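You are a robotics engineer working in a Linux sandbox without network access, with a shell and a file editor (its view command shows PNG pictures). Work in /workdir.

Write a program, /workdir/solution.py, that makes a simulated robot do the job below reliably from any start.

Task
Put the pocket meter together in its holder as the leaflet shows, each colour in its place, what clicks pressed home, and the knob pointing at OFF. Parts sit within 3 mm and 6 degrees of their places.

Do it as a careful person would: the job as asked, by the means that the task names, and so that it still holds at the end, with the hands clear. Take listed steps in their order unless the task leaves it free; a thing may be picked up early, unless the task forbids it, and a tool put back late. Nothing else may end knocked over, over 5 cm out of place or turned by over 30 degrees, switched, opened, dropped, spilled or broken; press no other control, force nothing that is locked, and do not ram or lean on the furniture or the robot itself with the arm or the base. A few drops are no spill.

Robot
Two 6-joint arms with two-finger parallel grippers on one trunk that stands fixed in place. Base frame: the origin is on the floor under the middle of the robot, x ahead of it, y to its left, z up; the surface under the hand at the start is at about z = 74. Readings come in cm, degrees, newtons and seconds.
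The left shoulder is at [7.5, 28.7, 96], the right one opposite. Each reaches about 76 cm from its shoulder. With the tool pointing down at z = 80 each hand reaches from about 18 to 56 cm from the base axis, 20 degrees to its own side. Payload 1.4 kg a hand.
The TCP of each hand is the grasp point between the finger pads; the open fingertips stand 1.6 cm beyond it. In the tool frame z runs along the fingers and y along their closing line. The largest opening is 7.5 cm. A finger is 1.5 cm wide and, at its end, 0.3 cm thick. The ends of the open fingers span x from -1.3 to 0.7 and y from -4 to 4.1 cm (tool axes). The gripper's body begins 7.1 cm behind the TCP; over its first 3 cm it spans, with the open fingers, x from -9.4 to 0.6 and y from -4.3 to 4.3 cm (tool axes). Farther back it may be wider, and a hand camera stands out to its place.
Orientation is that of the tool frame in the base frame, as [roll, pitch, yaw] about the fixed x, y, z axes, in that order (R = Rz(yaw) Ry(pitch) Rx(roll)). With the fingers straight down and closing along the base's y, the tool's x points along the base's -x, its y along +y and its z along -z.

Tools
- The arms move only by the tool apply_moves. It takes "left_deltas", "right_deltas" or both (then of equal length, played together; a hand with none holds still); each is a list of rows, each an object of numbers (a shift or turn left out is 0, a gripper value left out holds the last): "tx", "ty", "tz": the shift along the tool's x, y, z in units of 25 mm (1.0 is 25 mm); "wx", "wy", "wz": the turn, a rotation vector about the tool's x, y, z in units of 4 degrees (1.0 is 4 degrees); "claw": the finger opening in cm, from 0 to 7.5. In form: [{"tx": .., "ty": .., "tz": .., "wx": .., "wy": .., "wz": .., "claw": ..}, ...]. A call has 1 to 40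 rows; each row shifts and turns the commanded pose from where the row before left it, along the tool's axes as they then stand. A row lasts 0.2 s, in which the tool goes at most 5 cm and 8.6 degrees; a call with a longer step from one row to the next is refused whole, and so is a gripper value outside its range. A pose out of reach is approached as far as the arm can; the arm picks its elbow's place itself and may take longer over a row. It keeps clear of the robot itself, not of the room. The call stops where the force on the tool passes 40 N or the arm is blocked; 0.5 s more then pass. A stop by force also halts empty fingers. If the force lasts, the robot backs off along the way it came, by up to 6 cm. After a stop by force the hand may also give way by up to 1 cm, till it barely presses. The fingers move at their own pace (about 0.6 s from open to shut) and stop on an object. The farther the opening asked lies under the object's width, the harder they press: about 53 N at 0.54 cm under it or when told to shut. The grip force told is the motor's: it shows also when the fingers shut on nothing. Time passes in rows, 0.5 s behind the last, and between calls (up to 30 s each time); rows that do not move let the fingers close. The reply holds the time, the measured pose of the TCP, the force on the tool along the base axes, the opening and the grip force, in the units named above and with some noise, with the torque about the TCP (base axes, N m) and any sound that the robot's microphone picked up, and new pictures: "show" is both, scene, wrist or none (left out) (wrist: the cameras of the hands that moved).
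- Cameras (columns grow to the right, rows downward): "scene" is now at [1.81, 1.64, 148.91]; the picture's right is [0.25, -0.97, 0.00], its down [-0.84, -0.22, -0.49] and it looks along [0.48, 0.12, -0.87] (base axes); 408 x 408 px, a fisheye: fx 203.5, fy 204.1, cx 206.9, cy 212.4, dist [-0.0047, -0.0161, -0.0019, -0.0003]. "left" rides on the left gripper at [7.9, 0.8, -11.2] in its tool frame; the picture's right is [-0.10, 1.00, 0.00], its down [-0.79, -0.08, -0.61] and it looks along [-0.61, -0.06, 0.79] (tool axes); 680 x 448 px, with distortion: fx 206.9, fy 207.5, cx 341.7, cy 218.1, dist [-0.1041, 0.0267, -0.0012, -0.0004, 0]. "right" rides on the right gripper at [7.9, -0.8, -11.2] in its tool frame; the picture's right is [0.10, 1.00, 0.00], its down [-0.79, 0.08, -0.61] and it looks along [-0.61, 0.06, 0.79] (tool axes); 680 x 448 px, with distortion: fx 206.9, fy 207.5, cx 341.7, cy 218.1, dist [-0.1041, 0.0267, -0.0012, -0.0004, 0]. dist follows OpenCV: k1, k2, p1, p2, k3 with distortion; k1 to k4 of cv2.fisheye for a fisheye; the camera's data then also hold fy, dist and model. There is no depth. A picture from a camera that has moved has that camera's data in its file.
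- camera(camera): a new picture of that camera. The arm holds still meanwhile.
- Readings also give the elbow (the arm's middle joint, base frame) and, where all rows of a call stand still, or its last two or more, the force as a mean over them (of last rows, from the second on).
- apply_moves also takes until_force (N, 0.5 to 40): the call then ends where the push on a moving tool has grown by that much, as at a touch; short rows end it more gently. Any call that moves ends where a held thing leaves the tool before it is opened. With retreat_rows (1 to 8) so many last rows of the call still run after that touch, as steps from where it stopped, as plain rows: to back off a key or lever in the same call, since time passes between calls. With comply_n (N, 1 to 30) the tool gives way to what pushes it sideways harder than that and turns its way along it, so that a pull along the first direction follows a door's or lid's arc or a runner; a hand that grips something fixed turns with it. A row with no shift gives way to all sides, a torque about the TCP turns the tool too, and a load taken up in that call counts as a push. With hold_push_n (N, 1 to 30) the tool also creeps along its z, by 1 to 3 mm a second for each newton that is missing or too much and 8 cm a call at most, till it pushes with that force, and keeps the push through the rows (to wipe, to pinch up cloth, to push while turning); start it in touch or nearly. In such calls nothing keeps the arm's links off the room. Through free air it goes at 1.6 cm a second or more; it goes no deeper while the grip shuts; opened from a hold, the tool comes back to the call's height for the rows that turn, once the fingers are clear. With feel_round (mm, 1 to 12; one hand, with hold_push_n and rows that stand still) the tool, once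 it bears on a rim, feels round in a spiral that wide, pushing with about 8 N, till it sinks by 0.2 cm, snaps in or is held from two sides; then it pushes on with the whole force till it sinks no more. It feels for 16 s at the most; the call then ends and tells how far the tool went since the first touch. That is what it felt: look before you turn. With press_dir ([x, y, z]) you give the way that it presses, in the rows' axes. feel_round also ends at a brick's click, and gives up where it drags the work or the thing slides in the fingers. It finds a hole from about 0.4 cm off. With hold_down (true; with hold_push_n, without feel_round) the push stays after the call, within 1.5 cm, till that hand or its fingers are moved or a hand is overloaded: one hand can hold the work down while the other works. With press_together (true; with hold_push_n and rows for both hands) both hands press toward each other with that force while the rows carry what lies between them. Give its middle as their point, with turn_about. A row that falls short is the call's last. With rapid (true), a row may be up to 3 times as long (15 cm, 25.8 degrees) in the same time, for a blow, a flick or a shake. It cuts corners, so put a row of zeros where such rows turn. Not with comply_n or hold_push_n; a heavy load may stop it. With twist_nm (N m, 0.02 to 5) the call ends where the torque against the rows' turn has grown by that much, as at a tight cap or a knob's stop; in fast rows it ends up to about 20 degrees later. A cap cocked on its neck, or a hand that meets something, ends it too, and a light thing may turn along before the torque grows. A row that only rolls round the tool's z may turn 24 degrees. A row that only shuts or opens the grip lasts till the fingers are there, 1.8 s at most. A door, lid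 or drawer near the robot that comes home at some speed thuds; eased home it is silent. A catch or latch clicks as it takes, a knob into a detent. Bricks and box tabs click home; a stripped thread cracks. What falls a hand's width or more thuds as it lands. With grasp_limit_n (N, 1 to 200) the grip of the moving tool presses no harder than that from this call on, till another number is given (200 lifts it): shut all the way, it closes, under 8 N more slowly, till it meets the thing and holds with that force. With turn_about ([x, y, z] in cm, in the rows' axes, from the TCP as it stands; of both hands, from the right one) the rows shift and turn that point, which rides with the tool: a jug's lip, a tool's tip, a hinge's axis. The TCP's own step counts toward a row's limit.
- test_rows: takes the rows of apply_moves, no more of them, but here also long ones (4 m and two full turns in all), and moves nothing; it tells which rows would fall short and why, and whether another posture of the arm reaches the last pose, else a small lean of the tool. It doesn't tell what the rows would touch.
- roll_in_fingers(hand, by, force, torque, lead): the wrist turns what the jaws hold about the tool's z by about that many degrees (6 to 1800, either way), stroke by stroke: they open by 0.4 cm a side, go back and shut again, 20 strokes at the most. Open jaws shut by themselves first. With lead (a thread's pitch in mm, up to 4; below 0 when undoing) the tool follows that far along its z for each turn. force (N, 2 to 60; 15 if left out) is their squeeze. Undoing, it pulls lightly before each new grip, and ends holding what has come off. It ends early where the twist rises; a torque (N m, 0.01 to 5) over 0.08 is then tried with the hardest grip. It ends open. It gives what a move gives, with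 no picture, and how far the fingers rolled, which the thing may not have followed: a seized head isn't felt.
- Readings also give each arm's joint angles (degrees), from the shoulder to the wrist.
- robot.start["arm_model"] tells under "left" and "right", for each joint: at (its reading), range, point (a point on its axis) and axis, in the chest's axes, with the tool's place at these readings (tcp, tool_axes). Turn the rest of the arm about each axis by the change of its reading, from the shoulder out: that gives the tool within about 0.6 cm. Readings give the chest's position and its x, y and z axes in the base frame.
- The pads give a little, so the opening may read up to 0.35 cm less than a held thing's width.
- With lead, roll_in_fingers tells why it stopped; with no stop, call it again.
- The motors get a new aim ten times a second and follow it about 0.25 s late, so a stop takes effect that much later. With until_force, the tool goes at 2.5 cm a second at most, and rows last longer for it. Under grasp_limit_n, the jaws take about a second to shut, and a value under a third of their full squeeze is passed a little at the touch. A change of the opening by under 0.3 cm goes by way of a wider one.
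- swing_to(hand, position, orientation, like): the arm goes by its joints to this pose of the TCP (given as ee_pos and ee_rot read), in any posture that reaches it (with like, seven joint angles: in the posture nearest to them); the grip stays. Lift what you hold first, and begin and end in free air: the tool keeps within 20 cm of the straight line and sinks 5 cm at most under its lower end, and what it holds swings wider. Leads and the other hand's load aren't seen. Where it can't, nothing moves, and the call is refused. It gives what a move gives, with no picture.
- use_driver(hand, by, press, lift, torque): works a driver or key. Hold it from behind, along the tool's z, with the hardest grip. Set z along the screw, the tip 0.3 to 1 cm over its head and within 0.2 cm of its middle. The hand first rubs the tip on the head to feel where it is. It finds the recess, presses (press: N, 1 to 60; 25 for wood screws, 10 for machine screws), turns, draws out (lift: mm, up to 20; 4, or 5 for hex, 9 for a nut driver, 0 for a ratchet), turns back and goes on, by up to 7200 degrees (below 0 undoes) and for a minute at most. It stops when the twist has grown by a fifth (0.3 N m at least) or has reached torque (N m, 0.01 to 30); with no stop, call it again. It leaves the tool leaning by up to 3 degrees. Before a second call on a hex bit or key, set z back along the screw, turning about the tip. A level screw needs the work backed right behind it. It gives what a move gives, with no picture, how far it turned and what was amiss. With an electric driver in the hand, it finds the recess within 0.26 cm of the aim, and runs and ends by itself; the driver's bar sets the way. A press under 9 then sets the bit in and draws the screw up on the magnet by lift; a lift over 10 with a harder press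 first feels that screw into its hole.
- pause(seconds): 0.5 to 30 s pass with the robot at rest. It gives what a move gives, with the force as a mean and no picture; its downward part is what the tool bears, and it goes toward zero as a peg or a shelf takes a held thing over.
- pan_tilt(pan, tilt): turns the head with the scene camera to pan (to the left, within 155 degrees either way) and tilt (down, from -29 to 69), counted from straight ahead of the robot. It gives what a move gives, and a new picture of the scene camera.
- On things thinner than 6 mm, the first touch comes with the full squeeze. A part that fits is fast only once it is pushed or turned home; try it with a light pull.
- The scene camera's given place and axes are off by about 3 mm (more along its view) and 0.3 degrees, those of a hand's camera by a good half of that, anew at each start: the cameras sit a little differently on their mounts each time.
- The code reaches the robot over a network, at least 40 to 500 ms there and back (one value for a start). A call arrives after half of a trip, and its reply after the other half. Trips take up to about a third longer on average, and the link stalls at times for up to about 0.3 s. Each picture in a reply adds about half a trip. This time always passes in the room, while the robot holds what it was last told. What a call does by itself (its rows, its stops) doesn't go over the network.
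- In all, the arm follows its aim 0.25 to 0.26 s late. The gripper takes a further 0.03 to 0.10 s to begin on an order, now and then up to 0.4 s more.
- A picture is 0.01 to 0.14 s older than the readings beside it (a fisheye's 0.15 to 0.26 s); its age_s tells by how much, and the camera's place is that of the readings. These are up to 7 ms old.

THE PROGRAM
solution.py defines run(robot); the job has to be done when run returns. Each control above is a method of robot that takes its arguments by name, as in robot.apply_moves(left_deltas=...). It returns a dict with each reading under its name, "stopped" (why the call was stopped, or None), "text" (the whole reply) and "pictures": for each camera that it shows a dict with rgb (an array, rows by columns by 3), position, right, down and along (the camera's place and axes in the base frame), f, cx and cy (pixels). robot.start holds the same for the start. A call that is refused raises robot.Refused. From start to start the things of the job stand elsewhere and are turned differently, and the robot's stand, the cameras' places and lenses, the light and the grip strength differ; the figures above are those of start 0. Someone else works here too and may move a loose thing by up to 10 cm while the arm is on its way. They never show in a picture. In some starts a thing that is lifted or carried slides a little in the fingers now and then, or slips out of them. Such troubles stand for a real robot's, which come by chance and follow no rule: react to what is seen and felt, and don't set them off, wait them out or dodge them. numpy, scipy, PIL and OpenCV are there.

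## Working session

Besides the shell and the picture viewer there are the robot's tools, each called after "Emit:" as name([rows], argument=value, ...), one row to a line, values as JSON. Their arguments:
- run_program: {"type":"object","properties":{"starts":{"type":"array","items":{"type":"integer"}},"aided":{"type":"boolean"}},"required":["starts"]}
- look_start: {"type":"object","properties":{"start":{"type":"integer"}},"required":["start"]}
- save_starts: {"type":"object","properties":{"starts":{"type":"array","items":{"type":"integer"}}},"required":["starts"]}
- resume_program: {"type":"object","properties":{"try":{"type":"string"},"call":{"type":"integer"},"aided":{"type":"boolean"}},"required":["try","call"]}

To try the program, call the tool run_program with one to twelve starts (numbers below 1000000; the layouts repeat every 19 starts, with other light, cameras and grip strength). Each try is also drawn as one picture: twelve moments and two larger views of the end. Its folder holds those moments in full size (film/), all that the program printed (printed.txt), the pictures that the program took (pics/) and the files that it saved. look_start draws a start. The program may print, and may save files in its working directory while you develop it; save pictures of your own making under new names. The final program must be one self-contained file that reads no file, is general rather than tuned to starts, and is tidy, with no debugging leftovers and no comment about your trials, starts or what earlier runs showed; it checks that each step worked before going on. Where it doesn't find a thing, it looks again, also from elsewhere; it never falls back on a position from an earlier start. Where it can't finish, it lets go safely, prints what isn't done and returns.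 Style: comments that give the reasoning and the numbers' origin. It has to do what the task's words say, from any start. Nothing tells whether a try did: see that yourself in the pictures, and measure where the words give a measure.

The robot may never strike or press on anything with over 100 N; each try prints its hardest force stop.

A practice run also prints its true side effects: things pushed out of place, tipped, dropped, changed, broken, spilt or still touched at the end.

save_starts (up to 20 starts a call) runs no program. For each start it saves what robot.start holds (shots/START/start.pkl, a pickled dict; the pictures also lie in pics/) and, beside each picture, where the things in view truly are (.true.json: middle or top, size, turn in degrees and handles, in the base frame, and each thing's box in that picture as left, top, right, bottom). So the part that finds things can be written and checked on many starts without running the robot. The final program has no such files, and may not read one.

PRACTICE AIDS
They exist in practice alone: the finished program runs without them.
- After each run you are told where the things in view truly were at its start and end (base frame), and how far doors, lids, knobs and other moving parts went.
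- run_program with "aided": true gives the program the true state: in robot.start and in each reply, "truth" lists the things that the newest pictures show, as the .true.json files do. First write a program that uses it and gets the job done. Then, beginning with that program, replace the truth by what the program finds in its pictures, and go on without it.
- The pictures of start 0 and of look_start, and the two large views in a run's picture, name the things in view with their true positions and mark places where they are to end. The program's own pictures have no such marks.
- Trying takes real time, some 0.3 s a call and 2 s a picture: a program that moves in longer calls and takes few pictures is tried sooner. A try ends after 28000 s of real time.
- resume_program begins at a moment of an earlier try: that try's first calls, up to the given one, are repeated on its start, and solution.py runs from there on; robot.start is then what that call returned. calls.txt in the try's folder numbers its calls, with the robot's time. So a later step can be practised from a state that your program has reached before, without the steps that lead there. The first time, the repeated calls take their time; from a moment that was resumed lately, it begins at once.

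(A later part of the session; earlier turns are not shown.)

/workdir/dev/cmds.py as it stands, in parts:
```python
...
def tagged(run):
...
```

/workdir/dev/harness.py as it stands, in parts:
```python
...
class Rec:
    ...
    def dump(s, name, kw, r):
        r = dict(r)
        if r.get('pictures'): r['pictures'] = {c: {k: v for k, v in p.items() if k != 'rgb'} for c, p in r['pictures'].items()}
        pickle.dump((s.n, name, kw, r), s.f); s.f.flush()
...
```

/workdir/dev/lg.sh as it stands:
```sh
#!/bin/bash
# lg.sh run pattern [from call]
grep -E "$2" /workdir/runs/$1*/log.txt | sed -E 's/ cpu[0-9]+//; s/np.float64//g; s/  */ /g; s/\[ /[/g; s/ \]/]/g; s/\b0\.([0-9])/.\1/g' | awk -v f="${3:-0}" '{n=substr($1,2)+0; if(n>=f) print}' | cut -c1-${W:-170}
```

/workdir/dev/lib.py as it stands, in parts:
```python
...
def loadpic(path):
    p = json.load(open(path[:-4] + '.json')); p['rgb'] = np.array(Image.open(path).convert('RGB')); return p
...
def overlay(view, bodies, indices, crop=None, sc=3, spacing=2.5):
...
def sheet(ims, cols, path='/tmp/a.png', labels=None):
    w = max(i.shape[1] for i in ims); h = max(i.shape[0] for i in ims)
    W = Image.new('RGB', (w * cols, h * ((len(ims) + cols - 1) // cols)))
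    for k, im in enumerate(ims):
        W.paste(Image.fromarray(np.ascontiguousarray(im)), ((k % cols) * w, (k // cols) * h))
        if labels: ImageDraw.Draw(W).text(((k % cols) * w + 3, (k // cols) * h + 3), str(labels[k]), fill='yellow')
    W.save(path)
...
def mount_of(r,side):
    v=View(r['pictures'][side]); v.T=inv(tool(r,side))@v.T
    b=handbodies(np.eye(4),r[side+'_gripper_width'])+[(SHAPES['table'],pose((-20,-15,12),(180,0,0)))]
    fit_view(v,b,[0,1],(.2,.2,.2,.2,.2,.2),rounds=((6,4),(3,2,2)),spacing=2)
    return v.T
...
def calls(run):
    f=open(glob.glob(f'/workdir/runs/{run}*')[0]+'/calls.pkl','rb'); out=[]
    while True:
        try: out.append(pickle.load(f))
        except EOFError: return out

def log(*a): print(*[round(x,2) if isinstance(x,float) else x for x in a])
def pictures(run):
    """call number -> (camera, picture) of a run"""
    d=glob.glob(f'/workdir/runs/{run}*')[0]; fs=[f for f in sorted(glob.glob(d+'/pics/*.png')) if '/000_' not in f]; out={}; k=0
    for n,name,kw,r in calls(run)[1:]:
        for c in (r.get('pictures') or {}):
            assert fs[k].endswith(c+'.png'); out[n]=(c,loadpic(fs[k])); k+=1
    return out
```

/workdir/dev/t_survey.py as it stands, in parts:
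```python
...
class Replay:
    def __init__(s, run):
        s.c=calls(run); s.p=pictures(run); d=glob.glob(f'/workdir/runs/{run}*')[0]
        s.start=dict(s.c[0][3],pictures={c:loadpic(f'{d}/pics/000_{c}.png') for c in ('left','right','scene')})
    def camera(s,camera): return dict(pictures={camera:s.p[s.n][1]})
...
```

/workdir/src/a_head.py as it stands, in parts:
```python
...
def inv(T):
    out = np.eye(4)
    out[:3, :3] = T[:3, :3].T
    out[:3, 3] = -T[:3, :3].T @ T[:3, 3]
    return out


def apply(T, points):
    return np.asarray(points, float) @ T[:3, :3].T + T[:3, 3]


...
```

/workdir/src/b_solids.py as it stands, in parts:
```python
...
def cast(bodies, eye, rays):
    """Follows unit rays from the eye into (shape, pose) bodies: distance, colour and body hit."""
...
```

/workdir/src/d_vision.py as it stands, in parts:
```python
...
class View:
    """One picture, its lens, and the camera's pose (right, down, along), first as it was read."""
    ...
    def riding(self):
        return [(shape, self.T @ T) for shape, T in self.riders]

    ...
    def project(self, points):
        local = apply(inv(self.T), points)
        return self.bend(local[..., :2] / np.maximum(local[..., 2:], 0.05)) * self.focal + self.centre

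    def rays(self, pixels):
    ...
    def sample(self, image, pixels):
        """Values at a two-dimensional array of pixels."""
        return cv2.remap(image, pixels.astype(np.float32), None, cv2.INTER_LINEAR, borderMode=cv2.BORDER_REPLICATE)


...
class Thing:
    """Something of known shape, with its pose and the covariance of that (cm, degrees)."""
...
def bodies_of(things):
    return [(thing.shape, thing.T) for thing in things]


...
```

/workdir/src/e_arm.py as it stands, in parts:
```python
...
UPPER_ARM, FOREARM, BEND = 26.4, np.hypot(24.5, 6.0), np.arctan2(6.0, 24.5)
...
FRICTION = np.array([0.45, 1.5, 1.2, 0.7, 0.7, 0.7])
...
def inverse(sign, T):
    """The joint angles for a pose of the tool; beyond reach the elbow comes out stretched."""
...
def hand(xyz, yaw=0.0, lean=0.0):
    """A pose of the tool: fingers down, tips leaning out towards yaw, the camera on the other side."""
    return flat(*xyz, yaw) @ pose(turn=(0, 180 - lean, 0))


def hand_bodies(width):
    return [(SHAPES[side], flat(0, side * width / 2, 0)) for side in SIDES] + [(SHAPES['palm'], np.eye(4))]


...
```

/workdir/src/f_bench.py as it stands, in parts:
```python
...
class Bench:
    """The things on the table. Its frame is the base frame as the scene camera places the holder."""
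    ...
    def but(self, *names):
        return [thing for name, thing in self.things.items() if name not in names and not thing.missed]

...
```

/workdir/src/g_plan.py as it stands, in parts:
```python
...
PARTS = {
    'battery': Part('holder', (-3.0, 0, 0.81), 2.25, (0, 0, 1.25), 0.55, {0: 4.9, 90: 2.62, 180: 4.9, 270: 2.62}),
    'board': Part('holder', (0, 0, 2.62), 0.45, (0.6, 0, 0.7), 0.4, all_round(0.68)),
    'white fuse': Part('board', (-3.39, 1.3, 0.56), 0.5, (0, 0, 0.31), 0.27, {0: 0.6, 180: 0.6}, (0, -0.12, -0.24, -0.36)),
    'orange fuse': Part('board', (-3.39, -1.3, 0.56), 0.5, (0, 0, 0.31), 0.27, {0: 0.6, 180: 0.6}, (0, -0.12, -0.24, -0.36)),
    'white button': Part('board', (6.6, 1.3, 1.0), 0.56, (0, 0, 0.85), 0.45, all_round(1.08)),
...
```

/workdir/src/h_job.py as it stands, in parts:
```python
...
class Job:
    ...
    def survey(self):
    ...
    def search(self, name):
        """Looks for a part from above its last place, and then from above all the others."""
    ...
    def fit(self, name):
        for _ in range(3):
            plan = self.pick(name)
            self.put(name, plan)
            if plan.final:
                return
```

Emit:
run_program(starts=[3,22])

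```text
start 3: the program ran to its end; ended at 119 s after 82 calls; force stops 0; side effects: none; picture: runs/016_start3/film.png
truly, at the start (base frame, cm): meter board middle [41.2, 27.0, 77.1], turned -104.0 degrees; display block middle [51.7, -11.2, 75.5], turned 10.0 degrees; switch rotor middle [51.0, -6.8, 75.5], turned 7.0 degrees; block battery middle [43.1, -0.4, 75.6], turned 59.0 degrees; white fuse middle [33.9, -1.8, 75.9], turned -88.0 degrees; orange fuse middle [33.8, 2.2, 75.9], turned -88.0 degrees; white button middle [33.6, -10.4, 75.5], turned -88.0 degrees; black button middle [33.5, -6.2, 75.5], turned -88.0 degrees; meter front shell middle [43.3, 35.4, 75.7], turned -104.0 degrees; range knob middle [44.4, -9.0, 76.0], turned -88.0 degrees; black socket collar middle [36.8, -10.5, 75.3], turned -164.0 degrees; red socket collar middle [51.9, 3.5, 75.3], turned 53.0 degrees; parts board middle [42.2, -3.5, 75.0], turned -88.0 degrees; meter back shell middle [38.5, 13.0, 75.8], turned -90.0 degrees; folded grey t-shirt middle [36.9, -33.7, 76.9], turned -89.0 degrees; folded grey t-shirt middle [37.6, -33.4, 74.9], turned -91.0 degrees
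truly, at the end (base frame, cm): meter board middle [41.2, 27.0, 77.1], turned -104.0 degrees; display block middle [51.7, -11.2, 75.5], turned 10.0 degrees; switch rotor middle [51.0, -6.8, 75.5], turned 7.0 degrees; block battery middle [43.1, -0.4, 75.6], turned 59.0 degrees; white fuse middle [33.9, -1.8, 75.9], turned -88.0 degrees; orange fuse middle [33.8, 2.2, 75.9], turned -88.0 degrees; white button middle [33.6, -10.4, 75.5], turned -88.0 degrees; black button middle [33.5, -6.2, 75.5], turned -88.0 degrees; meter front shell middle [43.3, 35.4, 75.7], turned -104.0 degrees; range knob middle [44.4, -9.0, 76.0], turned -88.0 degrees; black socket collar middle [36.8, -10.5, 75.3], turned -164.0 degrees; red socket collar middle [51.9, 3.5, 75.3], turned 53.0 degrees; meter back shell middle [38.5, 13.0, 75.8], turned -90.0 degrees; parts board middle [42.2, -3.5, 75.0], turned -88.0 degrees; remote control middle [24.5, -55.5, 74.8], turned -88.0 degrees; parts board middle [42.3, 31.4, 74.9], turned -104.0 degrees

start 22: the program ran to its end; ended at 14 s after 83 calls; force stops 0; side effects: none; picture: runs/016_start22/film.png
truly, at the start (base frame, cm): meter board middle [41.2, 27.0, 77.1], turned -104.0 degrees; display block middle [51.7, -11.2, 75.5], turned 10.0 degrees; switch rotor middle [51.0, -6.8, 75.5], turned 7.0 degrees; block battery middle [43.1, -0.4, 75.6], turned 59.0 degrees; white fuse middle [33.9, -1.8, 75.9], turned -88.0 degrees; orange fuse middle [33.8, 2.2, 75.9], turned -88.0 degrees; white button middle [33.6, -10.4, 75.5], turned -88.0 degrees; black button middle [33.5, -6.2, 75.5], turned -88.0 degrees; meter front shell middle [43.3, 35.4, 75.7], turned -104.0 degrees; range knob middle [44.4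, -9.0, 76.0], turned -88.0 degrees; black socket collar middle [36.8, -10.5, 75.3], turned -164.0 degrees; red socket collar middle [51.9, 3.5, 75.3], turned 53.0 degrees; meter back shell middle [38.5, 13.0, 75.8], turned -90.0 degrees; parts board middle [42.2, -3.5, 75.0], turned -88.0 degrees; parts board middle [42.3, 31.4, 74.9], turned -104.0 degrees; folded grey t-shirt middle [36.9, -33.7, 76.9], turned -89.0 degrees
truly, at the end (base frame, cm): meter board middle [41.2, 27.0, 77.1], turned -104.0 degrees; display block middle [51.7, -11.2, 75.5], turned 10.0 degrees; switch rotor middle [51.0, -6.8, 75.5], turned 7.0 degrees; block battery middle [43.1, -0.4, 75.6], turned 59.0 degrees; white fuse middle [33.9, -1.8, 75.9], turned -88.0 degrees; orange fuse middle [33.8, 2.2, 75.9], turned -88.0 degrees; white button middle [33.6, -10.4, 75.5], turned -88.0 degrees; black button middle [33.5, -6.2, 75.5], turned -88.0 degrees; meter front shell middle [43.3, 35.4, 75.7], turned -104.0 degrees; range knob middle [44.4, -9.0, 76.0], turned -88.0 degrees; black socket collar middle [36.8, -10.5, 75.3], turned -164.0 degrees; red socket collar middle [51.9, 3.5, 75.3], turned 53.0 degrees; meter back shell middle [38.5, 13.0, 75.8], turned -90.0 degrees; parts board middle [42.2, -3.5, 75.0], turned -88.0 degrees; remote control middle [24.5, -55.5, 74.8], turned -88.0 degrees; parts board middle [42.3, 31.4, 74.9], turned -104.0 degrees
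```

```bash
cd /workdir; W=100 dev/lg.sh 016_start3 '.' | cut -d' ' -f3- | awk '{printf "%s%s", $0, (NR%2? "   |   ":"\n")}'; echo; W=420 dev/lg.sh 016_start22 'T' | sed -n '1,3p;40,42p'
```

```text
mount left [7.92 .87 -11.39] .88   |   mount right [7.98 -.79 -11.39] .85
back [-.27 -1.05 -1.96 1.45 -.86 -.81]   |   A [.39 1.12 -.2 -.95 .91 .97]
A [.48 1.4 .14 -.56 .86 .96]   |   A [.45 1.5 .5 -.79 .69 .94]
A [.41 1.2 .78 -1.08 .79 .82]   |   A [.43 1.42 .62 -.84 .83 .83]
A [.3 1.55 .56 -.81 .63 .72]   |   A [.3 1.43 .78 -1.01 .69 .83]
A [.36 1.48 .74 -.92 .84 .89]   |   A [.38 1.44 .94 -.99 .86 .81]
A [.34 1.33 1. -1.26 .9 .78]   |   A [.43 1.42 .77 -1.13 .95 .77]
A [.36 1.17 1.12 -1.14 .88 .71]   |   A [.44 1.41 .83 -.92 .84 .79]
A [.51 1.15 1.26 -1.3 .91 .87]   |   A [.4 1.32 .81 -.97 .84 .76]
A [.45 1.19 .85 -.91 .79 .71]   |   A [.51 1.33 .84 -1.05 1.06 .77]
A [.43 1.59 .39 -.6 .89 .7]   |   A [.46 1.41 .64 -.9 .97 .73]
A [.33 1.48 .59 -.89 .8 .6]   |   A [.5 1.38 .67 -.89 .98 .67]
A [.48 1.32 .84 -.96 .92 .55]   |   A [.42 1.5 .27 -.7 .94 .78]
A [.51 1.61 .38 -.59 .79 .87]   |   back [-.02 -.56 -.33 .84 -1.08 -.77]
A [.5 1.39 .99 -1.91 .99 1.27]   |   A [.62 1.46 .64 -1.12 .97 1.]
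A [.57 1.25 .93 -1.18 .89 .96]   |   A [.69 1.53 .64 -.97 1.03 .98]
A [.59 1.18 1.07 -1.25 .94 .9]   |   A [.4 1.39 .39 -.77 .78 .91]
A [.62 1.63 .39 -.61 1.02 .93]   |   A [.46 1.44 .72 -.87 .86 .99]
A [.46 1.22 1.03 -1.06 .91 1.]   |   A [.52 1.05 1.19 -1.16 .94 .96]
A [.41 1.26 .53 -.84 .85 .76]   |   A [.55 1.5 .55 -.7 .89 .8]
A [.47 1.39 .72 -.88 .95 .83]   |   A [.3 1.63 .33 -.67 .76 .66]
A [.41 1.36 .8 -1. .83 .67]   |   A [.44 1.49 .72 -.95 1.08 .71]
A [.44 1.67 .31 -.57 .93 .71]   |   A [.46 1.5 .39 -.82 .89 .63]
A [.53 1.42 .85 -.94 .85 .7]   |   A [.46 1.27 .72 -.99 1.02 .63]
A [.48 1.16 1.15 -1.14 .99 .74]   |   A [.51 1.17 1.22 -1.28 .87 .77]
A [.54 1.3 1.03 -1.06 1.03 .8]   |   A [.62 1.47 .7 -.85 .99 .78]
still [.47 1.32 .85 -.77 .96 .64]   |   still [.46 1.33 .79 -.71 .97 .73]
still [.45 1.36 .72 -.67 .97 .71]   |   still [.44 1.36 .67 -.62 .97 .7]
still [.43 1.33 .71 -.73 .98 .69]   |   still [.42 1.34 .67 -.7 .97 .68]
still [.37 1.35 .6 -.66 .87 .63]   |   still [.36 1.36 .56 -.63 .86 .62]
still [.36 1.28 .67 -.76 .87 .62]   |   still [.37 1.27 .67 -.74 .88 .63]
pause [.35 1.29 .55 -.65 .87 .61]   |   pause [.34 1.23 .53 -.67 .88 .6]
pause [.31 1.26 .4 -.57 .89 .67]   |   pause [.32 1.23 .44 -.66 .9 .68]
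pause [.31 1.24 .35 -.59 .9 .67]   |   back [-.1 -1.22 -.22 1.39 -1.08 -.76]
C [.52 .95 .57 -.75 .84 .99]   |   C [.44 1.17 .89 -.98 .83 .82]
C [.45 1.13 .68 -.91 .76 .85]   |   C [.44 1.3 .8 -.8 .88 .74]
C [.36 1.18 1.08 -1.16 .67 .57]   |   C [.38 1.43 .67 -.89 .73 .69]
C [.45 1.3 .81 -1.01 .88 .78]   |   C [.43 1.05 .88 -1.04 .8 .66]
C [.56 1.38 1.07 -1.07 1.06 .79]   |   C [.39 1.58 .65 -.56 .74 .54]
C [.57 1.33 .7 -.77 .83 .72]   |   C [.54 1.42 1.02 -.79 1.06 .7]
C [.54 1.08 1.4 -1.15 1.02 .69]   |   C [.46 1.38 .88 -.76 .75 .62]

[3 3s] T -6 -150 -24 left hand would fall short: row 1, 2, 3 (row 1: joint 4 at its end (1 is at the shoulder); short by 9.8 cm and 37.0 degrees; no clear posture reaches the last pose from here)
[4 3s] T -6 -150 0 left hand would fall short: row 1, 3 (row 1: joint 4 at its end (1 is at the shoulder); short by 1.1 cm and 4.0 degrees; no clear posture reaches the last pose from here)
[5 3s] T -6 -150 24 left hand would fall short: row 3 (row 3: the arm would meet the robot's body; short by 9.1 cm and .0 degrees; no clear posture reaches the last pose from here)
[42 3s] T 6 -30 -24 left hand would fall short: row 1, 2, 3 (row 1: joint 4 at its end (1 is at the shoulder); short by 3.7 cm and 14.0 degrees; no clear posture reaches the last pose from here)
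[43 3s] T 6 -30 0 left hand would fall short: row 3 (row 3: the arm would meet the robot's body; short by 4.1 cm and .0 degrees; no clear posture reaches the last pose from here)
[44 3s] T 6 -30 24 left hand would fall short: row 3 (row 3: the arm would meet the robot's body; short by 12.9 cm and .0 degrees; no clear posture reaches the last pose from here)
```

```bash
cd /workdir; export OMP_NUM_THREADS=1 OPENBLAS_NUM_THREADS=1; cat > /tmp/t.py <<'E'
exec(open('/workdir/dev/lib.py').read())
import re
np.set_printoptions(precision=1)
for l in open(glob.glob('/workdir/runs/016_start22/log.txt')[0]):
    m=re.search(r"T (-?\d+) (-?\d+) (-?\d+) .*row 3: the arm would meet the robot's body; short by ([\d.]+) cm",l)
    if m:
        y,yaw,lean,s=map(float,m.groups()); T=hand((16+s,y,77),yaw,lean)
        P=apply(T,[(7.9,.8,-11.2),(-9.4,0,-7.1),(-9.4,4.3,-7.1),(-9.4,-4.3,-7.1),(-4.4,0,-16.6),(0,0,0)])
        print(y,yaw,lean,'cam',P[0],'body',P[1],P[2:4,0].min().round(1),'wrist',P[4],'tcp',P[5,0].round(1))
E
python /tmp/t.py | sed -E 's/\.0 / /g; s/  +/ /g' | head -50
```

```text
-6 -150 24 cam [35.7 -0.8 84. ] body [20.2 -8.8 87.3] 18 wrist [27.5 -4.6 94. ] tcp 25.1
-6 -120 24 cam [31.6 3.8 84. ] body [ 22.2 -10.9 87.3] 18.4 wrist [26.4 -3.6 94. ] tcp 25.0
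-6 -90 24 cam [23.6 5.8 84. ] body [ 22.8 -11.7 87.3] 18.5 wrist [22.8 -3.3 94. ] tcp 22.8
-6 -60 24 cam [18.3 4.6 84. ] body [ 26.3 -10.9 87.3] 22.6 wrist [22.1 -3.6 94. ] tcp 23.5
-6 -30 24 cam [19. 0.6 84. ] body [33.7 -8.8 87.3] 31.6 wrist [26.4 -4.6 94. ] tcp 28.8
-6 0 24 cam [18.9 -5.2 84. ] body [36.4 -6. 87.3] 36.4 wrist [28. -6. 94.] tcp 30.7
-6 30 24 cam [ 19. -11.2 84. ] body [34.5 -3.2 87.3] 32.4 wrist [27.2 -7.4 94. ] tcp 29.6
6 -150 -24 cam [32.2 6.6 90.4] body [19.6 0.3 79.7] 17.4 wrist [20.2 0.6 90.4] tcp 29.5
6 -150 0 cam [35. 9.3 88.2] body [19.7 1.3 84.1] 17.5 wrist [24. 3.8 93.6] tcp 27.8
6 -120 0 cam [31.1 12.4 88.2] body [21.8 -2.1 84.1] 18.1 wrist [24.3 2.2 93.6] tcp 26.5
6 -120 24 cam [31.6 15.8 84. ] body [22.2 1.1 87.3] 18.4 wrist [26.4 8.4 94. ] tcp 25.0
6 -90 0 cam [23.6 13.9 88.2] body [22.8 -3.4 84.1] 18.5 wrist [22.8 1.6 93.6] tcp 22.8
6 -90 24 cam [23.6 17.8 84. ] body [22.8 0.3 87.3] 18.5 wrist [22.8 8.7 94. ] tcp 22.8
6 -60 0 cam [18.9 13.2 88.2] body [26.9 -2.1 84.1] 23.2 wrist [24.4 2.2 93.6] tcp 22.2
6 -60 24 cam [18.3 16.6 84. ] body [26.3 1.1 87.3] 22.6 wrist [22.1 8.4 94. ] tcp 23.5
6 -30 0 cam [13.7 10.6 88.2] body [28.2 1.3 84.1] 26.1 wrist [23.9 3.8 93.6] tcp 20.1
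6 -30 24 cam [19.1 12.6 84. ] body [33.8 3.2 87.3] 31.7 wrist [26.5 7.4 94. ] tcp 28.9
6 0 0 cam [ 9.1 6.8 88.2] body [26.4 6. 84.1] 26.4 wrist [21.4 6. 93.6] tcp 17.0
6 0 24 cam [19.1 6.8 84. ] body [36.6 6. 87.3] 36.6 wrist [28.2 6. 94. ] tcp 30.9
6 30 0 cam [12.8 2.7 88.2] body [28.1 10.7 84.1] 26 wrist [23.8 8.2 93.6] tcp 20.0
6 30 24 cam [19. 0.8 84. ] body [34.5 8.8 87.3] 32.4 wrist [27.2 4.6 94. ] tcp 29.6
6 60 0 cam [17.6 -0.4 88.2] body [26.9 14.1 84.1] 23.2 wrist [24.4 9.8 93.6] tcp 22.2
18 -150 -24 cam [32.2 18.6 90.4] body [19.6 12.3 79.7] 17.4 wrist [20.2 12.6 90.4] tcp 29.5
18 -120 -24 cam [29.6 19.9 90.4] body [21.9 8.1 79.7] 18.1 wrist [22.2 8.7 90.4] tcp 27.6
18 -120 0 cam [31.1 24.4 88.2] body [21.8 9.9 84.1] 18.1 wrist [24.3 14.2 93.6] tcp 26.5
18 -120 24 cam [31.6 27.8 84. ] body [22.2 13.1 87.3] 18.4 wrist [26.4 20.4 94. ] tcp 25.0
18 -90 -24 cam [23.3 20.7 90.4] body [22.5 6.5 79.7] 18.2 wrist [22.5 7.2 90.4] tcp 22.5
18 -90 0 cam [23.6 25.9 88.2] body [22.8 8.6 84.1] 18.5 wrist [22.8 13.6 93.6] tcp 22.8
18 -90 24 cam [23.6 29.8 84. ] body [22.8 12.3 87.3] 18.5 wrist [22.8 20.7 94. ] tcp 22.8
18 -60 -24 cam [20.4 20.7 90.4] body [26.7 8.1 79.7] 23 wrist [26.4 8.7 90.4] tcp 21.0
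18 -60 0 cam [18.9 25.2 88.2] body [26.9 9.9 84.1] 23.2 wrist [24.4 14.2 93.6] tcp 22.2
18 -60 24 cam [18.3 28.6 84. ] body [26.3 13.1 87.3] 22.6 wrist [22.1 20.4 94. ] tcp 23.5
18 -30 0 cam [13.6 22.6 88.2] body [28.1 13.3 84.1] 26 wrist [23.8 15.8 93.6] tcp 20.0
18 -30 24 cam [19. 24.6 84. ] body [33.7 15.2 87.3] 31.6 wrist [26.4 19.4 94. ] tcp 28.8
18 0 0 cam [ 9.1 18.8 88.2] body [26.4 18. 84.1] 26.4 wrist [21.4 18. 93.6] tcp 17.0
18 0 24 cam [19.1 18.8 84. ] body [36.6 18. 87.3] 36.6 wrist [28.2 18. 94. ] tcp 30.9
18 30 -24 cam [15.9 17.4 90.4] body [28.5 23.7 79.7] 26.4 wrist [27.9 23.4 90.4] tcp 18.6
18 30 0 cam [12.8 14.7 88.2] body [28.1 22.7 84.1] 26 wrist [23.8 20.2 93.6] tcp 20.0
18 30 24 cam [19. 12.8 84. ] body [34.5 20.8 87.3] 32.4 wrist [27.2 16.6 94. ] tcp 29.6
18 60 -24 cam [19.3 16.1 90.4] body [27. 27.9 79.7] 23.3 wrist [26.7 27.3 90.4] tcp 21.3
18 60 0 cam [17.6 11.6 88.2] body [26.9 26.1 84.1] 23.2 wrist [24.4 21.8 93.6] tcp 22.2
18 60 24 cam [18.9 8.2 84. ] body [28.3 22.9 87.3] 24.6 wrist [24.1 15.6 94. ] tcp 25.5
18 90 -24 cam [21.9 15.3 90.4] body [22.7 29.5 79.7] 18.4 wrist [22.7 28.8 90.4] tcp 22.7
18 90 0 cam [22.2 10.1 88.2] body [23. 27.4 84.1] 18.7 wrist [23. 22.4 93.6] tcp 23.0
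```

```bash
cd /workdir; cat > /tmp/t.py <<'E'
import re,glob
import numpy as np
def nums(s): return [float(x) for x in re.findall(r'-?\d+\.?\d*(?:e-?\d+)?',s)]
S={}
for d in sorted(glob.glob('/workdir/runs/015*')):
    k=0; prev=None; inn=False
    for l in open(d+'/log.txt'):
        b=l.split(']',1)[1].strip() if l.startswith('[') else ''
        if b.startswith('PLAN'): name=re.match(r'PLAN (.*?) (True|False)',b).group(1); inn=False
        if b.startswith('grip'): g=nums(b)[0]
        if b.startswith('in '): inn=True
        if b.startswith('load') and not inn:
            v=nums(b); k+=1
            if k%2: prev=v
            else:
                S.setdefault(name.split()[-1],[]).append([prev[0],v[0],v[1]]+v[2:8])
                if v[0]-prev[0]>0.12 or prev[0]<0.45: print(d[-2:],l.split()[0],name,'g',g,'tight',prev[0],'loose',v[0],int(v[1]),v[2:8])
        elif b.startswith('load'): k+=1
np.set_printoptions(precision=2,suppress=True,linewidth=200)
for n,v in S.items(): v=np.array(v); print(n,len(v),'med',np.median(v,0),'sd',v.std(0)[[0,3,5,7,8]])
E
python /tmp/t.py; W=150 dev/lg.sh 015_start33 'STOP|PLAN front|grip|shut' 230
```

```text
20 [49 battery g 0.58 tight 0.43 loose 0.42 213 [-0.04, -0.0, 0.04, 0.04, -0.34, -0.06]
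20 [51 battery g 0.58 tight 0.41 loose 0.42 215 [0.01, -0.01, -0.02, -0.19, -0.12, 0.1]
20 [134 orange fuse g 0.5 tight 0.43 loose 0.51 76 [0.07, -0.02, -0.18, -0.08, -2.84, -0.38]
20 [136 orange fuse g 0.5 tight 0.43 loose 0.42 76 [-0.13, -0.0, -0.07, 0.0, -6.88, -0.43]
20 [159 white button g 0.22 tight 0.15 loose 0.17 58 [0.0, -0.0, 0.0, 0.0, -1.82, 0.08]
20 [161 white button g 0.22 tight 0.18 loose 0.22 59 [0.02, -0.0, 0.01, 0.02, -0.85, -0.04]
20 [184 black button g 0.71 tight 0.27 loose 0.58 48 [0.08, -0.0, 0.03, -0.05, -0.65, 0.2]
20 [204 rotor g 0.53 tight 0.4 loose 0.43 204 [0.04, -0.01, -0.05, -0.15, -0.56, 0.25]
20 [206 rotor g 0.53 tight 0.37 loose 0.4 210 [0.14, -0.02, -0.2, -0.07, 0.81, 0.66]
20 [282 knob g 0.44 tight 0.49 loose 0.67 149 [-0.22, 0.01, 0.05, -0.08, -10.43, -0.03]
20 [284 knob g 0.44 tight 0.37 loose 0.56 146 [-0.28, 0.0, 0.07, -0.16, -13.04, 0.68]
20 [312 black collar g 0.61 tight 0.33 loose 0.38 95 [0.07, -0.01, -0.11, -0.04, 5.13, 0.2]
20 [314 black collar g 0.61 tight 0.29 loose 0.25 93 [-0.08, 0.03, -0.25, 0.37, -5.31, -0.42]
20 [337 red collar g 0.38 tight 0.4 loose 0.41 99 [-0.18, -0.01, 0.23, -0.12, -9.62, 0.21]
20 [339 red collar g 0.38 tight 0.3 loose 0.35 98 [-0.03, 0.0, 0.03, -0.03, -7.93, -0.2]
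21 [120 orange fuse g 0.46 tight 0.43 loose 0.49 71 [-0.07, -0.01, -0.03, 0.01, -4.36, 1.17]
21 [122 orange fuse g 0.46 tight 0.44 loose 0.45 70 [-0.08, -0.01, -0.12, -0.04, -6.82, 0.56]
21 [145 white button g 0.33 tight 0.18 loose 0.39 59 [-0.29, 0.01, -0.1, 0.33, 4.77, -2.29]
21 [147 white button g 0.33 tight 0.21 loose 0.22 58 [0.0, -0.0, -0.01, -0.03, -1.24, 0.06]
21 [301 black collar g 0.6 tight 0.45 loose 0.63 103 [0.04, 0.01, 0.03, -0.0, 10.9, 0.42]
21 [303 black collar g 0.6 tight 0.4 loose 0.56 102 [0.03, -0.0, 0.06, -0.12, 10.83, 0.62]
21 [328 red collar g 0.29 tight 0.26 loose 0.32 99 [0.0, 0.0, 0.09, -0.1, 7.21, 0.43]
21 [330 red collar g 0.29 tight 0.31 loose 0.39 100 [0.07, -0.0, 0.04, -0.11, 6.88, 0.53]
24 [33 battery g 0.42 tight 0.38 loose 0.37 192 [0.01, -0.01, 0.01, -0.01, 0.3, 0.22]
24 [151 white button g 0.3 tight 0.34 loose 0.38 61 [0.06, -0.0, -0.12, 0.04, 2.87, -0.54]
24 [153 white button g 0.3 tight 0.25 loose 0.31 60 [0.1, -0.01, -0.11, 0.12, 4.51, -0.86]
24 [177 black button g 0.76 tight 0.79 loose 0.92 32 [-0.1, -0.02, 0.17, -0.18, 2.02, 1.24]
24 [391 red collar g 0.47 tight 0.43 loose 0.43 109 [0.01, -0.01, -0.01, -0.08, -0.14, 0.67]
25 [126 white button g 0.35 tight 0.25 loose 0.25 74 [-0.03, 0.0, 0.02, 0.03, 0.07, -0.14]
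25 [128 white button g 0.35 tight 0.27 loose 0.28 73 [-0.02, 0.0, 0.03, 0.07, 0.16, -0.06]
25 [274 black collar g 0.76 tight 0.22 loose 0.58 99 [-0.13, 0.0, 0.01, -0.03, 6.19, -0.18]
25 [299 red collar g 0.56 tight 0.4 loose 0.42 100 [-0.02, -0.01, 0.09, -0.08, 4.55, 0.51]
26 [31 battery g 0.47 tight 0.42 loose 0.45 204 [-0.12, -0.0, 0.13, 0.09, -1.19, 1.14]
26 [33 battery g 0.47 tight 0.37 loose 0.4 204 [-0.13, -0.0, 0.11, 0.06, -1.81, 0.61]
26 [87 white fuse g 0.48 tight 0.41 loose 0.41 73 [-0.17, -0.0, -0.07, -0.07, -10.34, 0.59]
26 [89 white fuse g 0.48 tight 0.32 loose 0.39 76 [-0.11, -0.01, -0.17, -0.03, -10.14, 1.06]
26 [139 white button g 0.57 tight 0.21 loose 0.34 60 [-0.22, -0.01, -0.17, -0.16, -2.81, 1.47]
26 [141 white button g 0.57 tight 0.16 loose 0.4 57 [-0.31, -0.0, -0.22, -0.0, -4.4, 0.07]
26 [163 black button g 0.58 tight 0.66 loose 0.82 33 [-0.08, -0.01, 0.13, -0.15, 3.5, 1.37]
26 [165 black button g 0.58 tight 0.71 loose 0.88 35 [-0.13, -0.01, 0.19, -0.23, 0.72, 2.1]
26 [184 rotor g 0.54 tight 0.36 loose 0.4 197 [0.01, 0.02, -0.05, -0.02, -2.44, 0.24]
26 [186 rotor g 0.54 tight 0.34 loose 0.4 199 [0.12, 0.01, -0.2, -0.17, -1.0, 1.07]
26 [263 knob g 0.58 tight 0.42 loose 0.45 142 [-0.06, 0.01, 0.14, 0.31, 0.89, 0.26]
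26 [285 black collar g 0.48 tight 0.41 loose 0.65 107 [0.05, -0.01, 0.05, -0.09, 10.86, 0.5]
26 [287 black collar g 0.48 tight 0.36 loose 0.56 106 [0.07, -0.01, 0.02, -0.04, 10.78, -0.22]
26 [309 red collar g 0.33 tight 0.34 loose 0.37 98 [-0.04, 0.01, 0.1, 0.1, 2.59, -0.5]
26 [311 red collar g 0.33 tight 0.26 loose 0.25 104 [0.0, -0.0, 0.05, -0.03, -0.14, 0.15]
33 [30 battery g 0.39 tight 0.23 loose 0.46 228 [-0.13, 0.01, 0.33, 0.18, -2.11, 0.74]
33 [32 battery g 0.39 tight 0.22 loose 0.46 204 [-0.02, -0.01, 0.19, 0.13, -0.97, 0.6]
33 [148 white button g 0.48 tight 0.21 loose 0.24 61 [0.06, -0.01, -0.18, -0.17, 4.15, 0.57]
33 [150 white button g 0.48 tight 0.32 loose 0.34 66 [0.02, -0.01, -0.04, -0.1, -0.83, 0.07]
battery 16 med [  0.46   0.48 207.5   -0.01   0.     0.03   0.07  -0.07   0.17] sd [0.11 0.08 0.12 0.85 0.51]
board 12 med [  0.71   0.73 595.5    0.01   0.    -0.02   0.03   0.14   0.1 ] sd [0.07 0.02 0.03 0.2  0.1 ]
fuse 24 med [ 0.49  0.52 74.   -0.1   0.   -0.08  0.   -6.2   0.27] sd [0.06 0.09 0.09 4.69 0.63]
button 24 med [ 0.33  0.49 52.5  -0.06  0.    0.03 -0.01 -0.32 -0.01] sd [0.27 0.1  0.11 2.65 0.84]
rotor 12 med [  0.52   0.57 198.     0.06   0.01  -0.17   0.06  -1.44   0.23] sd [0.13 0.04 0.08 1.23 0.67]
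display 14 med [  0.65   0.69 221.    -0.06   0.     0.06  -0.05  -0.27   0.03] sd [0.08 0.09 0.13 2.12 0.22]
shell 10 med [  0.79   0.8  533.5    0.     0.     0.01   0.12   0.04  -0.04] sd [0.02 0.01 0.   0.09 0.02]
knob 12 med [  0.52   0.56 142.5   -0.06   0.     0.08  -0.01  -0.2   -0.06] sd [0.07 0.08 0.05 4.43 0.56]
collar 20 med [  0.4    0.45 101.     0.01   0.     0.03  -0.08   4.04   0.32] sd [0.12 0.07 0.1  6.12 0.39]
[234 608s] PLAN front shell True ('left', (.5), 'yaw', 16, 0, 'lean', 8, 1.0, 0, array([43.5, 8.3, 76.8]))
[242 626s] shut 5.98 6.0 21.6
[243 626s] grip .82 530 slip [.01 -0. -.01 0. -.23 -0.] fit [.02 -.01 .02 .43 -.04 -.15] dz [.03 -.03 .02 -.13 -.11 -.04]
[245 630s] STOPPED stopped in row 2 (left hand): the held thing left the tool; the commanded pose is now the measured one
```

```bash
cd /workdir; export OMP_NUM_THREADS=1 OPENBLAS_NUM_THREADS=1; mkdir -p old; cp -r src old/src015; cat > dev/replay.py <<'E'
# replay.py RUN : runs the present sources on the recorded replies; saves what each look saw
exec(open('/workdir/dev/lib.py').read())
import copy
run=sys.argv[1]; cs=calls(run); P=pictures(run); d=glob.glob(f'/workdir/runs/{run}*')[0]
class Fake:
    Refused=ValueError
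    def __init__(s):
        s.start=cs[0][3]; s.n=0; s.t=0
        for c in ('left','right','scene'): s.start['pictures'][c]=loadpic(f'{d}/pics/000_{c}.png')
    def __getattr__(s,name):
        def call(**kw):
            s.n+=1; n,nm,k,r=cs[s.n]; assert nm==name,(n,nm,name)
            if n in P: r['pictures']={P[n][0]:P[n][1]}
            return r
        return call
REC=Fake(); out={}
def log(*a): pass
look=Bench.look
def mylook(self,arm):
    v=look(self,arm)
    if v: out[REC.n]=dict(T=v.T,rgb=v.rgb.clip(0,255).astype(np.uint8),pic={k:x for k,x in P[REC.n][1].items() if k!='rgb'},mount=arm.mount,width=arm.width,held=arm.held and arm.held.name,grip=arm.grip,things={k:(t.T,t.seated) for k,t in self.things.items()})
    return v
Bench.look=mylook
try:
    job=Job(REC); job.survey()
    for name in PARTS: job.fit(name)
except Exception as e: print(repr(e))
pickle.dump(out,open(f'/tmp/looks_{run}.pkl','wb')); print(run,len(out))
E
for r in 015_start20 015_start26; do python dev/replay.py $r & done; wait; for r in 015_start21 015_start25; do python dev/replay.py $r & done; wait
```

```text
015_start20 98
015_start26 92
015_start25 88
015_start21 100
```

```bash
cd /workdir; export OMP_NUM_THREADS=1 OPENBLAS_NUM_THREADS=1; cat > dev/looks.py <<'E'
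exec(open('/workdir/dev/lib.py').read())
_L={}
def looks(run):
    if run not in _L: _L[run]=pickle.load(open(f'/tmp/looks_{run}.pkl','rb'))
    return _L[run]
def scene(run,n):
    L=looks(run)[n]; v=View(dict(L['pic'],rgb=L['rgb'])); v.T=L['T']; tool=v.T@inv(L['mount'])
    b=Bench(); b.things={k:Thing(k,T) for k,(T,s) in L['things'].items()}
    class A: pass
    a=A(); a.mount=L['mount']; a.grip=L['grip']; a.held=L['held'] and Thing(L['held'],np.eye(4))
    v.riders=[(s,inv(a.mount)@T) for s,T in hand_bodies(L['width'])+([(a.held.shape,a.grip)] if a.held else [])]
    return v,b,a,tool
def held_view(run,n,half=42,sc=5,grip=None):
    v,b,a,tool=scene(run,n); T=tool@(a.grip if grip is None else grip); c=v.project(apply(T,a.held.shape.middle)).astype(int)
    crop=(c[0]-half,c[1]-half,c[0]+half,c[1]+half)
    bodies=[(a.held.shape,T)]+v.riding()[:3]+bodies_of(b.but())
    return overlay(v,bodies,[0,1,2],crop,sc)
E
cat > /tmp/t.py <<'E'
exec(open('/workdir/dev/looks.py').read())
it=[('015_start20',161),('015_start26',141),('015_start21',303),('015_start26',311),('015_start26',89),('015_start20',284)]
sheet([held_view(r,n,30,7) for r,n in it],3,labels=it)
E
python /tmp/t.py
```

```text
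(no output)
```

View /tmp/a.png

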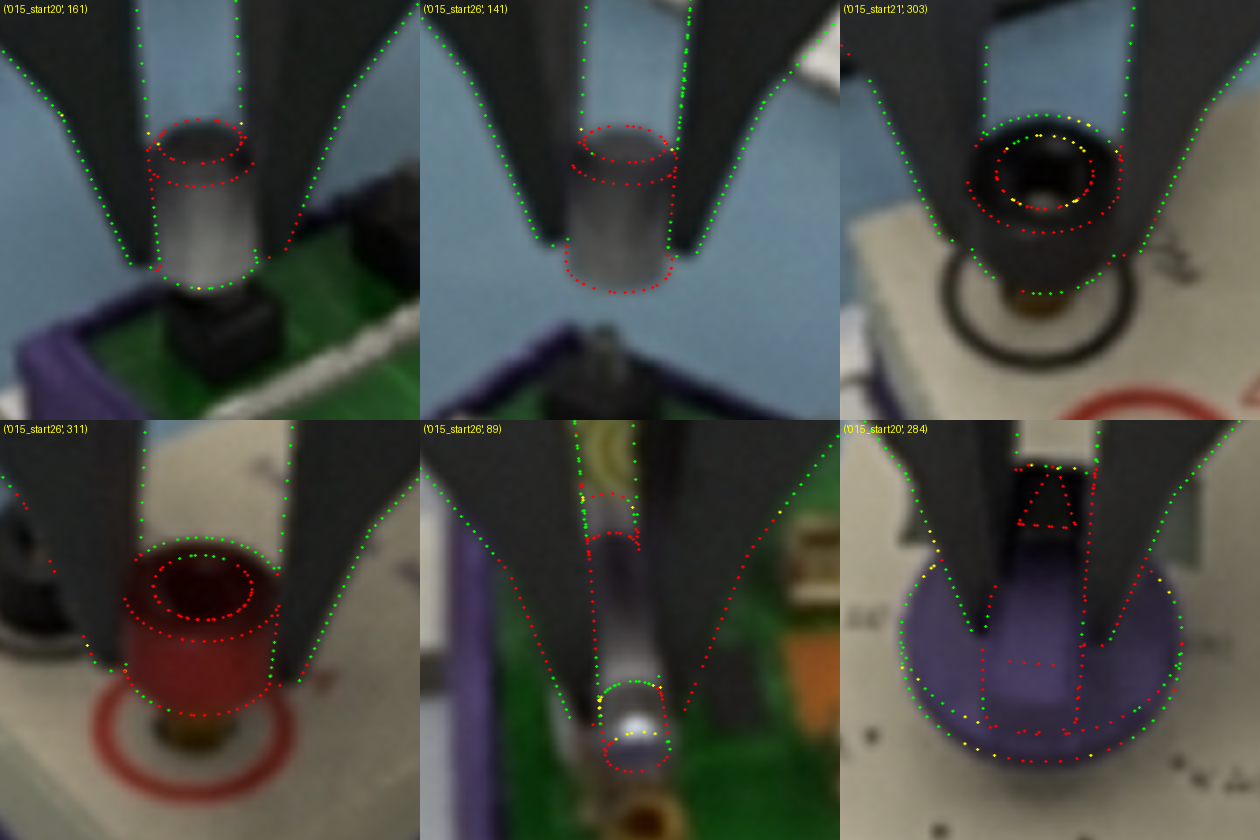

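```bash
cd /workdir; export OMP_NUM_THREADS=1 OPENBLAS_NUM_THREADS=1; cat > /tmp/t.py <<'E'
exec(open('/workdir/dev/cmds.py').read())
np.set_printoptions(precision=2)
rows=[]
for run in ('015_start20','015_start21','015_start24','015_start25','015_start26','014_start19'):
  for c in tagged(run):
    if any(t.startswith(('in','press','rest','shut','felt')) for t in c['tags']) or len(c['cmd'])<4: continue
    cmd=c['cmd']; still=int((np.abs(np.diff(cmd,axis=0)).max(1)[::-1]>1e-4).argmax())
    for j in range(6):
        x=cmd[:,j]; dn=x[-1]-x.min(); up=x.max()-x[-1]; w=2.2*FRICTION[j]+.3
        k=len(x)-1; s=0
        for i in range(len(x)-1,-1,-1):
            if abs(x[-1]-x[i])>w: s=np.sign(x[-1]-x[i]); k=i; break
        if s==0 or (s*(x[k:]-x[-1])).max()>.05: continue
        rows.append((int(run[-2:]),c['side']=='left',j,s,x[-1]-c['q1'][j],still,*c['q1'],'hop' in c['tags']))
R=np.array(rows,float)
for j in range(6):
    r=R[R[:,2]==j]; s=r[:,3]; q=np.radians(r[:,6:12]); a=np.sin(q[:,1]); b=np.sin(q[:,1]+q[:,2]-BEND)
    X=np.c_[np.ones(len(r)),a-.7,s,s*(a-.7),s*(b-.8),s*(r[:,12]-.5)]
    co=np.linalg.lstsq(X,r[:,4],rcond=None)[0]; e=r[:,4]-X@co
    print(j+1,len(r),(s>0).sum(),'mid,mid*a,half,half*a,half*b,hop',co,'sd',e.std().round(2))
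    print('   half by arm',np.array([(e*s)[(r[:,0]==st)&(r[:,1]==sd)].mean() for st in (19,20,21,24,25,26) for sd in (0,1)]))
    print('   mid by arm ',np.array([np.mean([e[(r[:,0]==st)&(r[:,1]==sd)&(s==u)].mean() for u in(-1,1)]) for st in (19,20,21,24,25,26) for sd in (0,1)]))
E
python /tmp/t.py 2>&1 | grep -v Warn
```

```text
  print('   mid by arm ',np.array([np.mean([e[(r[:,0]==st)&(r[:,1]==sd)&(s==u)].mean() for u in(-1,1)]) for st in (19,20,21,24,25,26) for sd in (0,1)]))
  ret = ret.dtype.type(ret / rcount)
  print('   half by arm',np.array([(e*s)[(r[:,0]==st)&(r[:,1]==sd)].mean() for st in (19,20,21,24,25,26) for sd in (0,1)]))
1 544 433 mid,mid*a,half,half*a,half*b,hop [ 0.03 -0.02  0.39 -0.1  -0.06  0.01] sd 0.17
   half by arm [ 0.08  0.05 -0.07 -0.09 -0.08  0.18 -0.08  0.04  0.06 -0.01 -0.12 -0.03]
   mid by arm  [ 0.    0.1  -0.04 -0.01  0.05 -0.01 -0.02 -0.04 -0.    0.01 -0.04 -0.01]
2 563 421 mid,mid*a,half,half*a,half*b,hop [-0.27  0.06  1.61  0.96  0.32  0.02] sd 0.34
   half by arm [ 0.06  0.07  0.02  0.04 -0.1  -0.09  0.03 -0.04 -0.07  0.05  0.03 -0.03]
   mid by arm  [ 0.14  0.17  0.    0.07  0.06 -0.18  0.01 -0.14 -0.1   0.07  0.09 -0.04]
3 438 252 mid,mid*a,half,half*a,half*b,hop [-0.25 -0.47  0.7  -0.69  0.45  0.13] sd 0.54
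   half by arm [ 0.16  0.08 -0.04 -0.1  -0.06  0.1  -0.03 -0.03 -0.07 -0.01 -0.04  0.04]
   mid by arm  [-0.34  0.02 -0.2  -0.01 -0.14  0.31  0.07  0.17  0.22 -0.24 -0.16 -0.08]
4 133 116 mid,mid*a,half,half*a,half*b,hop [ 0.53 -0.12  0.25 -0.68  1.14 -0.13] sd 0.43
   half by arm [ 0.22  0.16 -0.01  0.11 -0.13 -0.02  0.11 -0.13  0.11 -0.09  0.08 -0.09]
   mid by arm  [  nan   nan  0.2   0.11   nan   nan   nan -0.31 -0.45  0.2   0.11 -0.16]
5 45 11 mid,mid*a,half,half*a,half*b,hop [ 0.05  0.32  0.68  0.23 -0.86 -0.34] sd 0.18
   half by arm [-0.06 -0.05  0.02  0.08  0.08 -0.17 -0.19 -0.    0.15 -0.02  0.07  0.09]
   mid by arm  [  nan   nan  0.14   nan  0.06 -0.1  -0.11   nan  0.02   nan  0.06   nan]
6 9 4 mid,mid*a,half,half*a,half*b,hop [ 0.04 -1.54 -1.34 -2.   10.76  0.67] sd 0.21
   half by arm [  nan  0.24 -0.14   nan   nan  0.   -0.01   nan   nan -0.09   nan  0.05]
   mid by arm  [  nan   nan   nan   nan   nan  0.17   nan   nan   nan -0.18   nan   nan]
```

```bash
cd /workdir; export OMP_NUM_THREADS=1 OPENBLAS_NUM_THREADS=1; cat > /tmp/t.py <<'E'
exec(open('/workdir/dev/looks.py').read())
from scipy.ndimage import minimum_filter, maximum_filter
np.set_printoptions(precision=2)
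w=0
for i in range(19):
    r=pickle.load(open(f'/workdir/shots/{i}/start.pkl','rb'))
    for s,g in(('left',1),('right',-1)): w=max(w,np.abs(inverse(g,tool(r,s))-np.delete(r[s+'_joint angles'],2)).max())
print('worst ik-j',w, r['pictures']['left']['right'], r['pictures']['left']['position'])
D={}
for run in('015_start20','015_start21','015_start25','015_start26'):
    for n,L in looks(run).items():
        if not L['held']: continue
        v,b,a,tl=scene(run,n); T=tl@a.grip; px=v.project(apply(T,a.held.shape.points)); lo,hi=px.min(0).clip(5,440),px.max(0).clip(5,[670,440])
        g=np.stack(np.meshgrid(np.linspace(lo[0],hi[0],40),np.linspace(lo[1],hi[1],40)),-1); rays=v.rays(g)
        d,c,wh=cast([(a.held.shape,T)]+v.riding()[:3],v.T[:3,3],rays); c=np.nan_to_num(c); key=(c@[1,1.7,2.9]*(wh==0)).reshape(40,40)
        ok=((maximum_filter(key,5)-minimum_filter(key,5)<25)&(key>0)).ravel()
        if not ok.any(): continue
        P=v.T[:3,3]+rays[ok]*d[ok,None]; seen=v.sample(v.rgb,g).reshape(-1,3)[ok].sum(1)/c[ok].sum(1)
        cols=np.array([s.colour for s in a.held.shape.solids]); level=np.abs(c[ok,None]-cols).max(-1).min(1)<2
        D.setdefault(L['held'],[]).append(np.c_[apply(inv(tl),P),level,seen])
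for k,x in D.items():
    x=np.vstack(x); out=[]
    for lv in (1,0):
        y=x[(x[:,3]==lv)]; y=y[np.abs(y[:,1])<max(.5,np.median(np.abs(y[:,1]))) ] if len(y) else y
        c=y[:,0] if lv else y[:,2]; bins=(-9,-3,-1.5,-.7,0,.5,1,1.5,2.5,4,9) if lv else (-1,0,.5,1,1.5,2,3)
        out.append(('top x ' if lv else 'side z ')+' '.join(f'{(a+b)/2:.1f}:{np.median(y[(c>a)&(c<=b),4]):.2f}' for a,b in zip(bins,bins[1:]) if ((c>a)&(c<=b)).sum()>25))
    print(k,'|',' | '.join(out))
E
python /tmp/t.py
```

```text
worst ik-j 0.14542786580582856 [0.11 0.99 0.01] [ 27.42  18.8  107.4 ]
battery | top x -2.2:0.38 -1.1:0.68 -0.3:0.62 0.2:0.49 0.8:0.87 1.2:0.65 2.0:0.68 | side z 0.2:1.01 0.8:0.90 1.2:0.80
board | top x 6.5:1.01 | side z 
white fuse | top x -1.1:0.14 -0.3:0.14 0.2:0.27 0.8:0.46 1.2:0.67 | side z 0.8:0.71
orange fuse | top x -1.1:0.13 -0.3:0.15 0.2:0.24 0.8:0.40 1.2:0.58 | side z 0.8:0.49 1.2:0.18
white button | top x -0.3:0.21 0.2:0.24 | side z 0.2:0.32 0.8:0.48 1.2:0.58 1.8:0.58
black button | top x -0.3:0.24 0.2:0.23 | side z 0.8:0.41 1.2:0.52 1.8:0.63
rotor | top x -0.3:0.29 0.2:0.41 0.8:0.60 1.2:0.64 2.0:0.60 | side z 0.8:0.72 1.2:0.67
display | top x -1.1:0.41 -0.3:0.47 0.2:0.49 0.8:0.53 | side z 0.2:0.68 0.8:0.74 1.2:0.82 1.8:0.83
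front shell | top x -1.1:0.45 -0.3:0.50 0.2:0.57 0.8:0.60 1.2:0.65 2.0:0.80 3.2:0.91 6.5:0.94 | side z 
knob | top x 0.2:0.21 0.8:0.55 1.2:0.60 | side z 0.8:1.01 1.2:0.99
black collar | top x -0.3:0.30 0.2:0.33 0.8:0.45 | side z 0.8:0.88 1.2:0.88 1.8:0.98
red collar | top x -0.3:0.41 0.2:0.36 0.8:0.58 | side z 0.8:0.77 1.2:0.79 1.8:0.76
```

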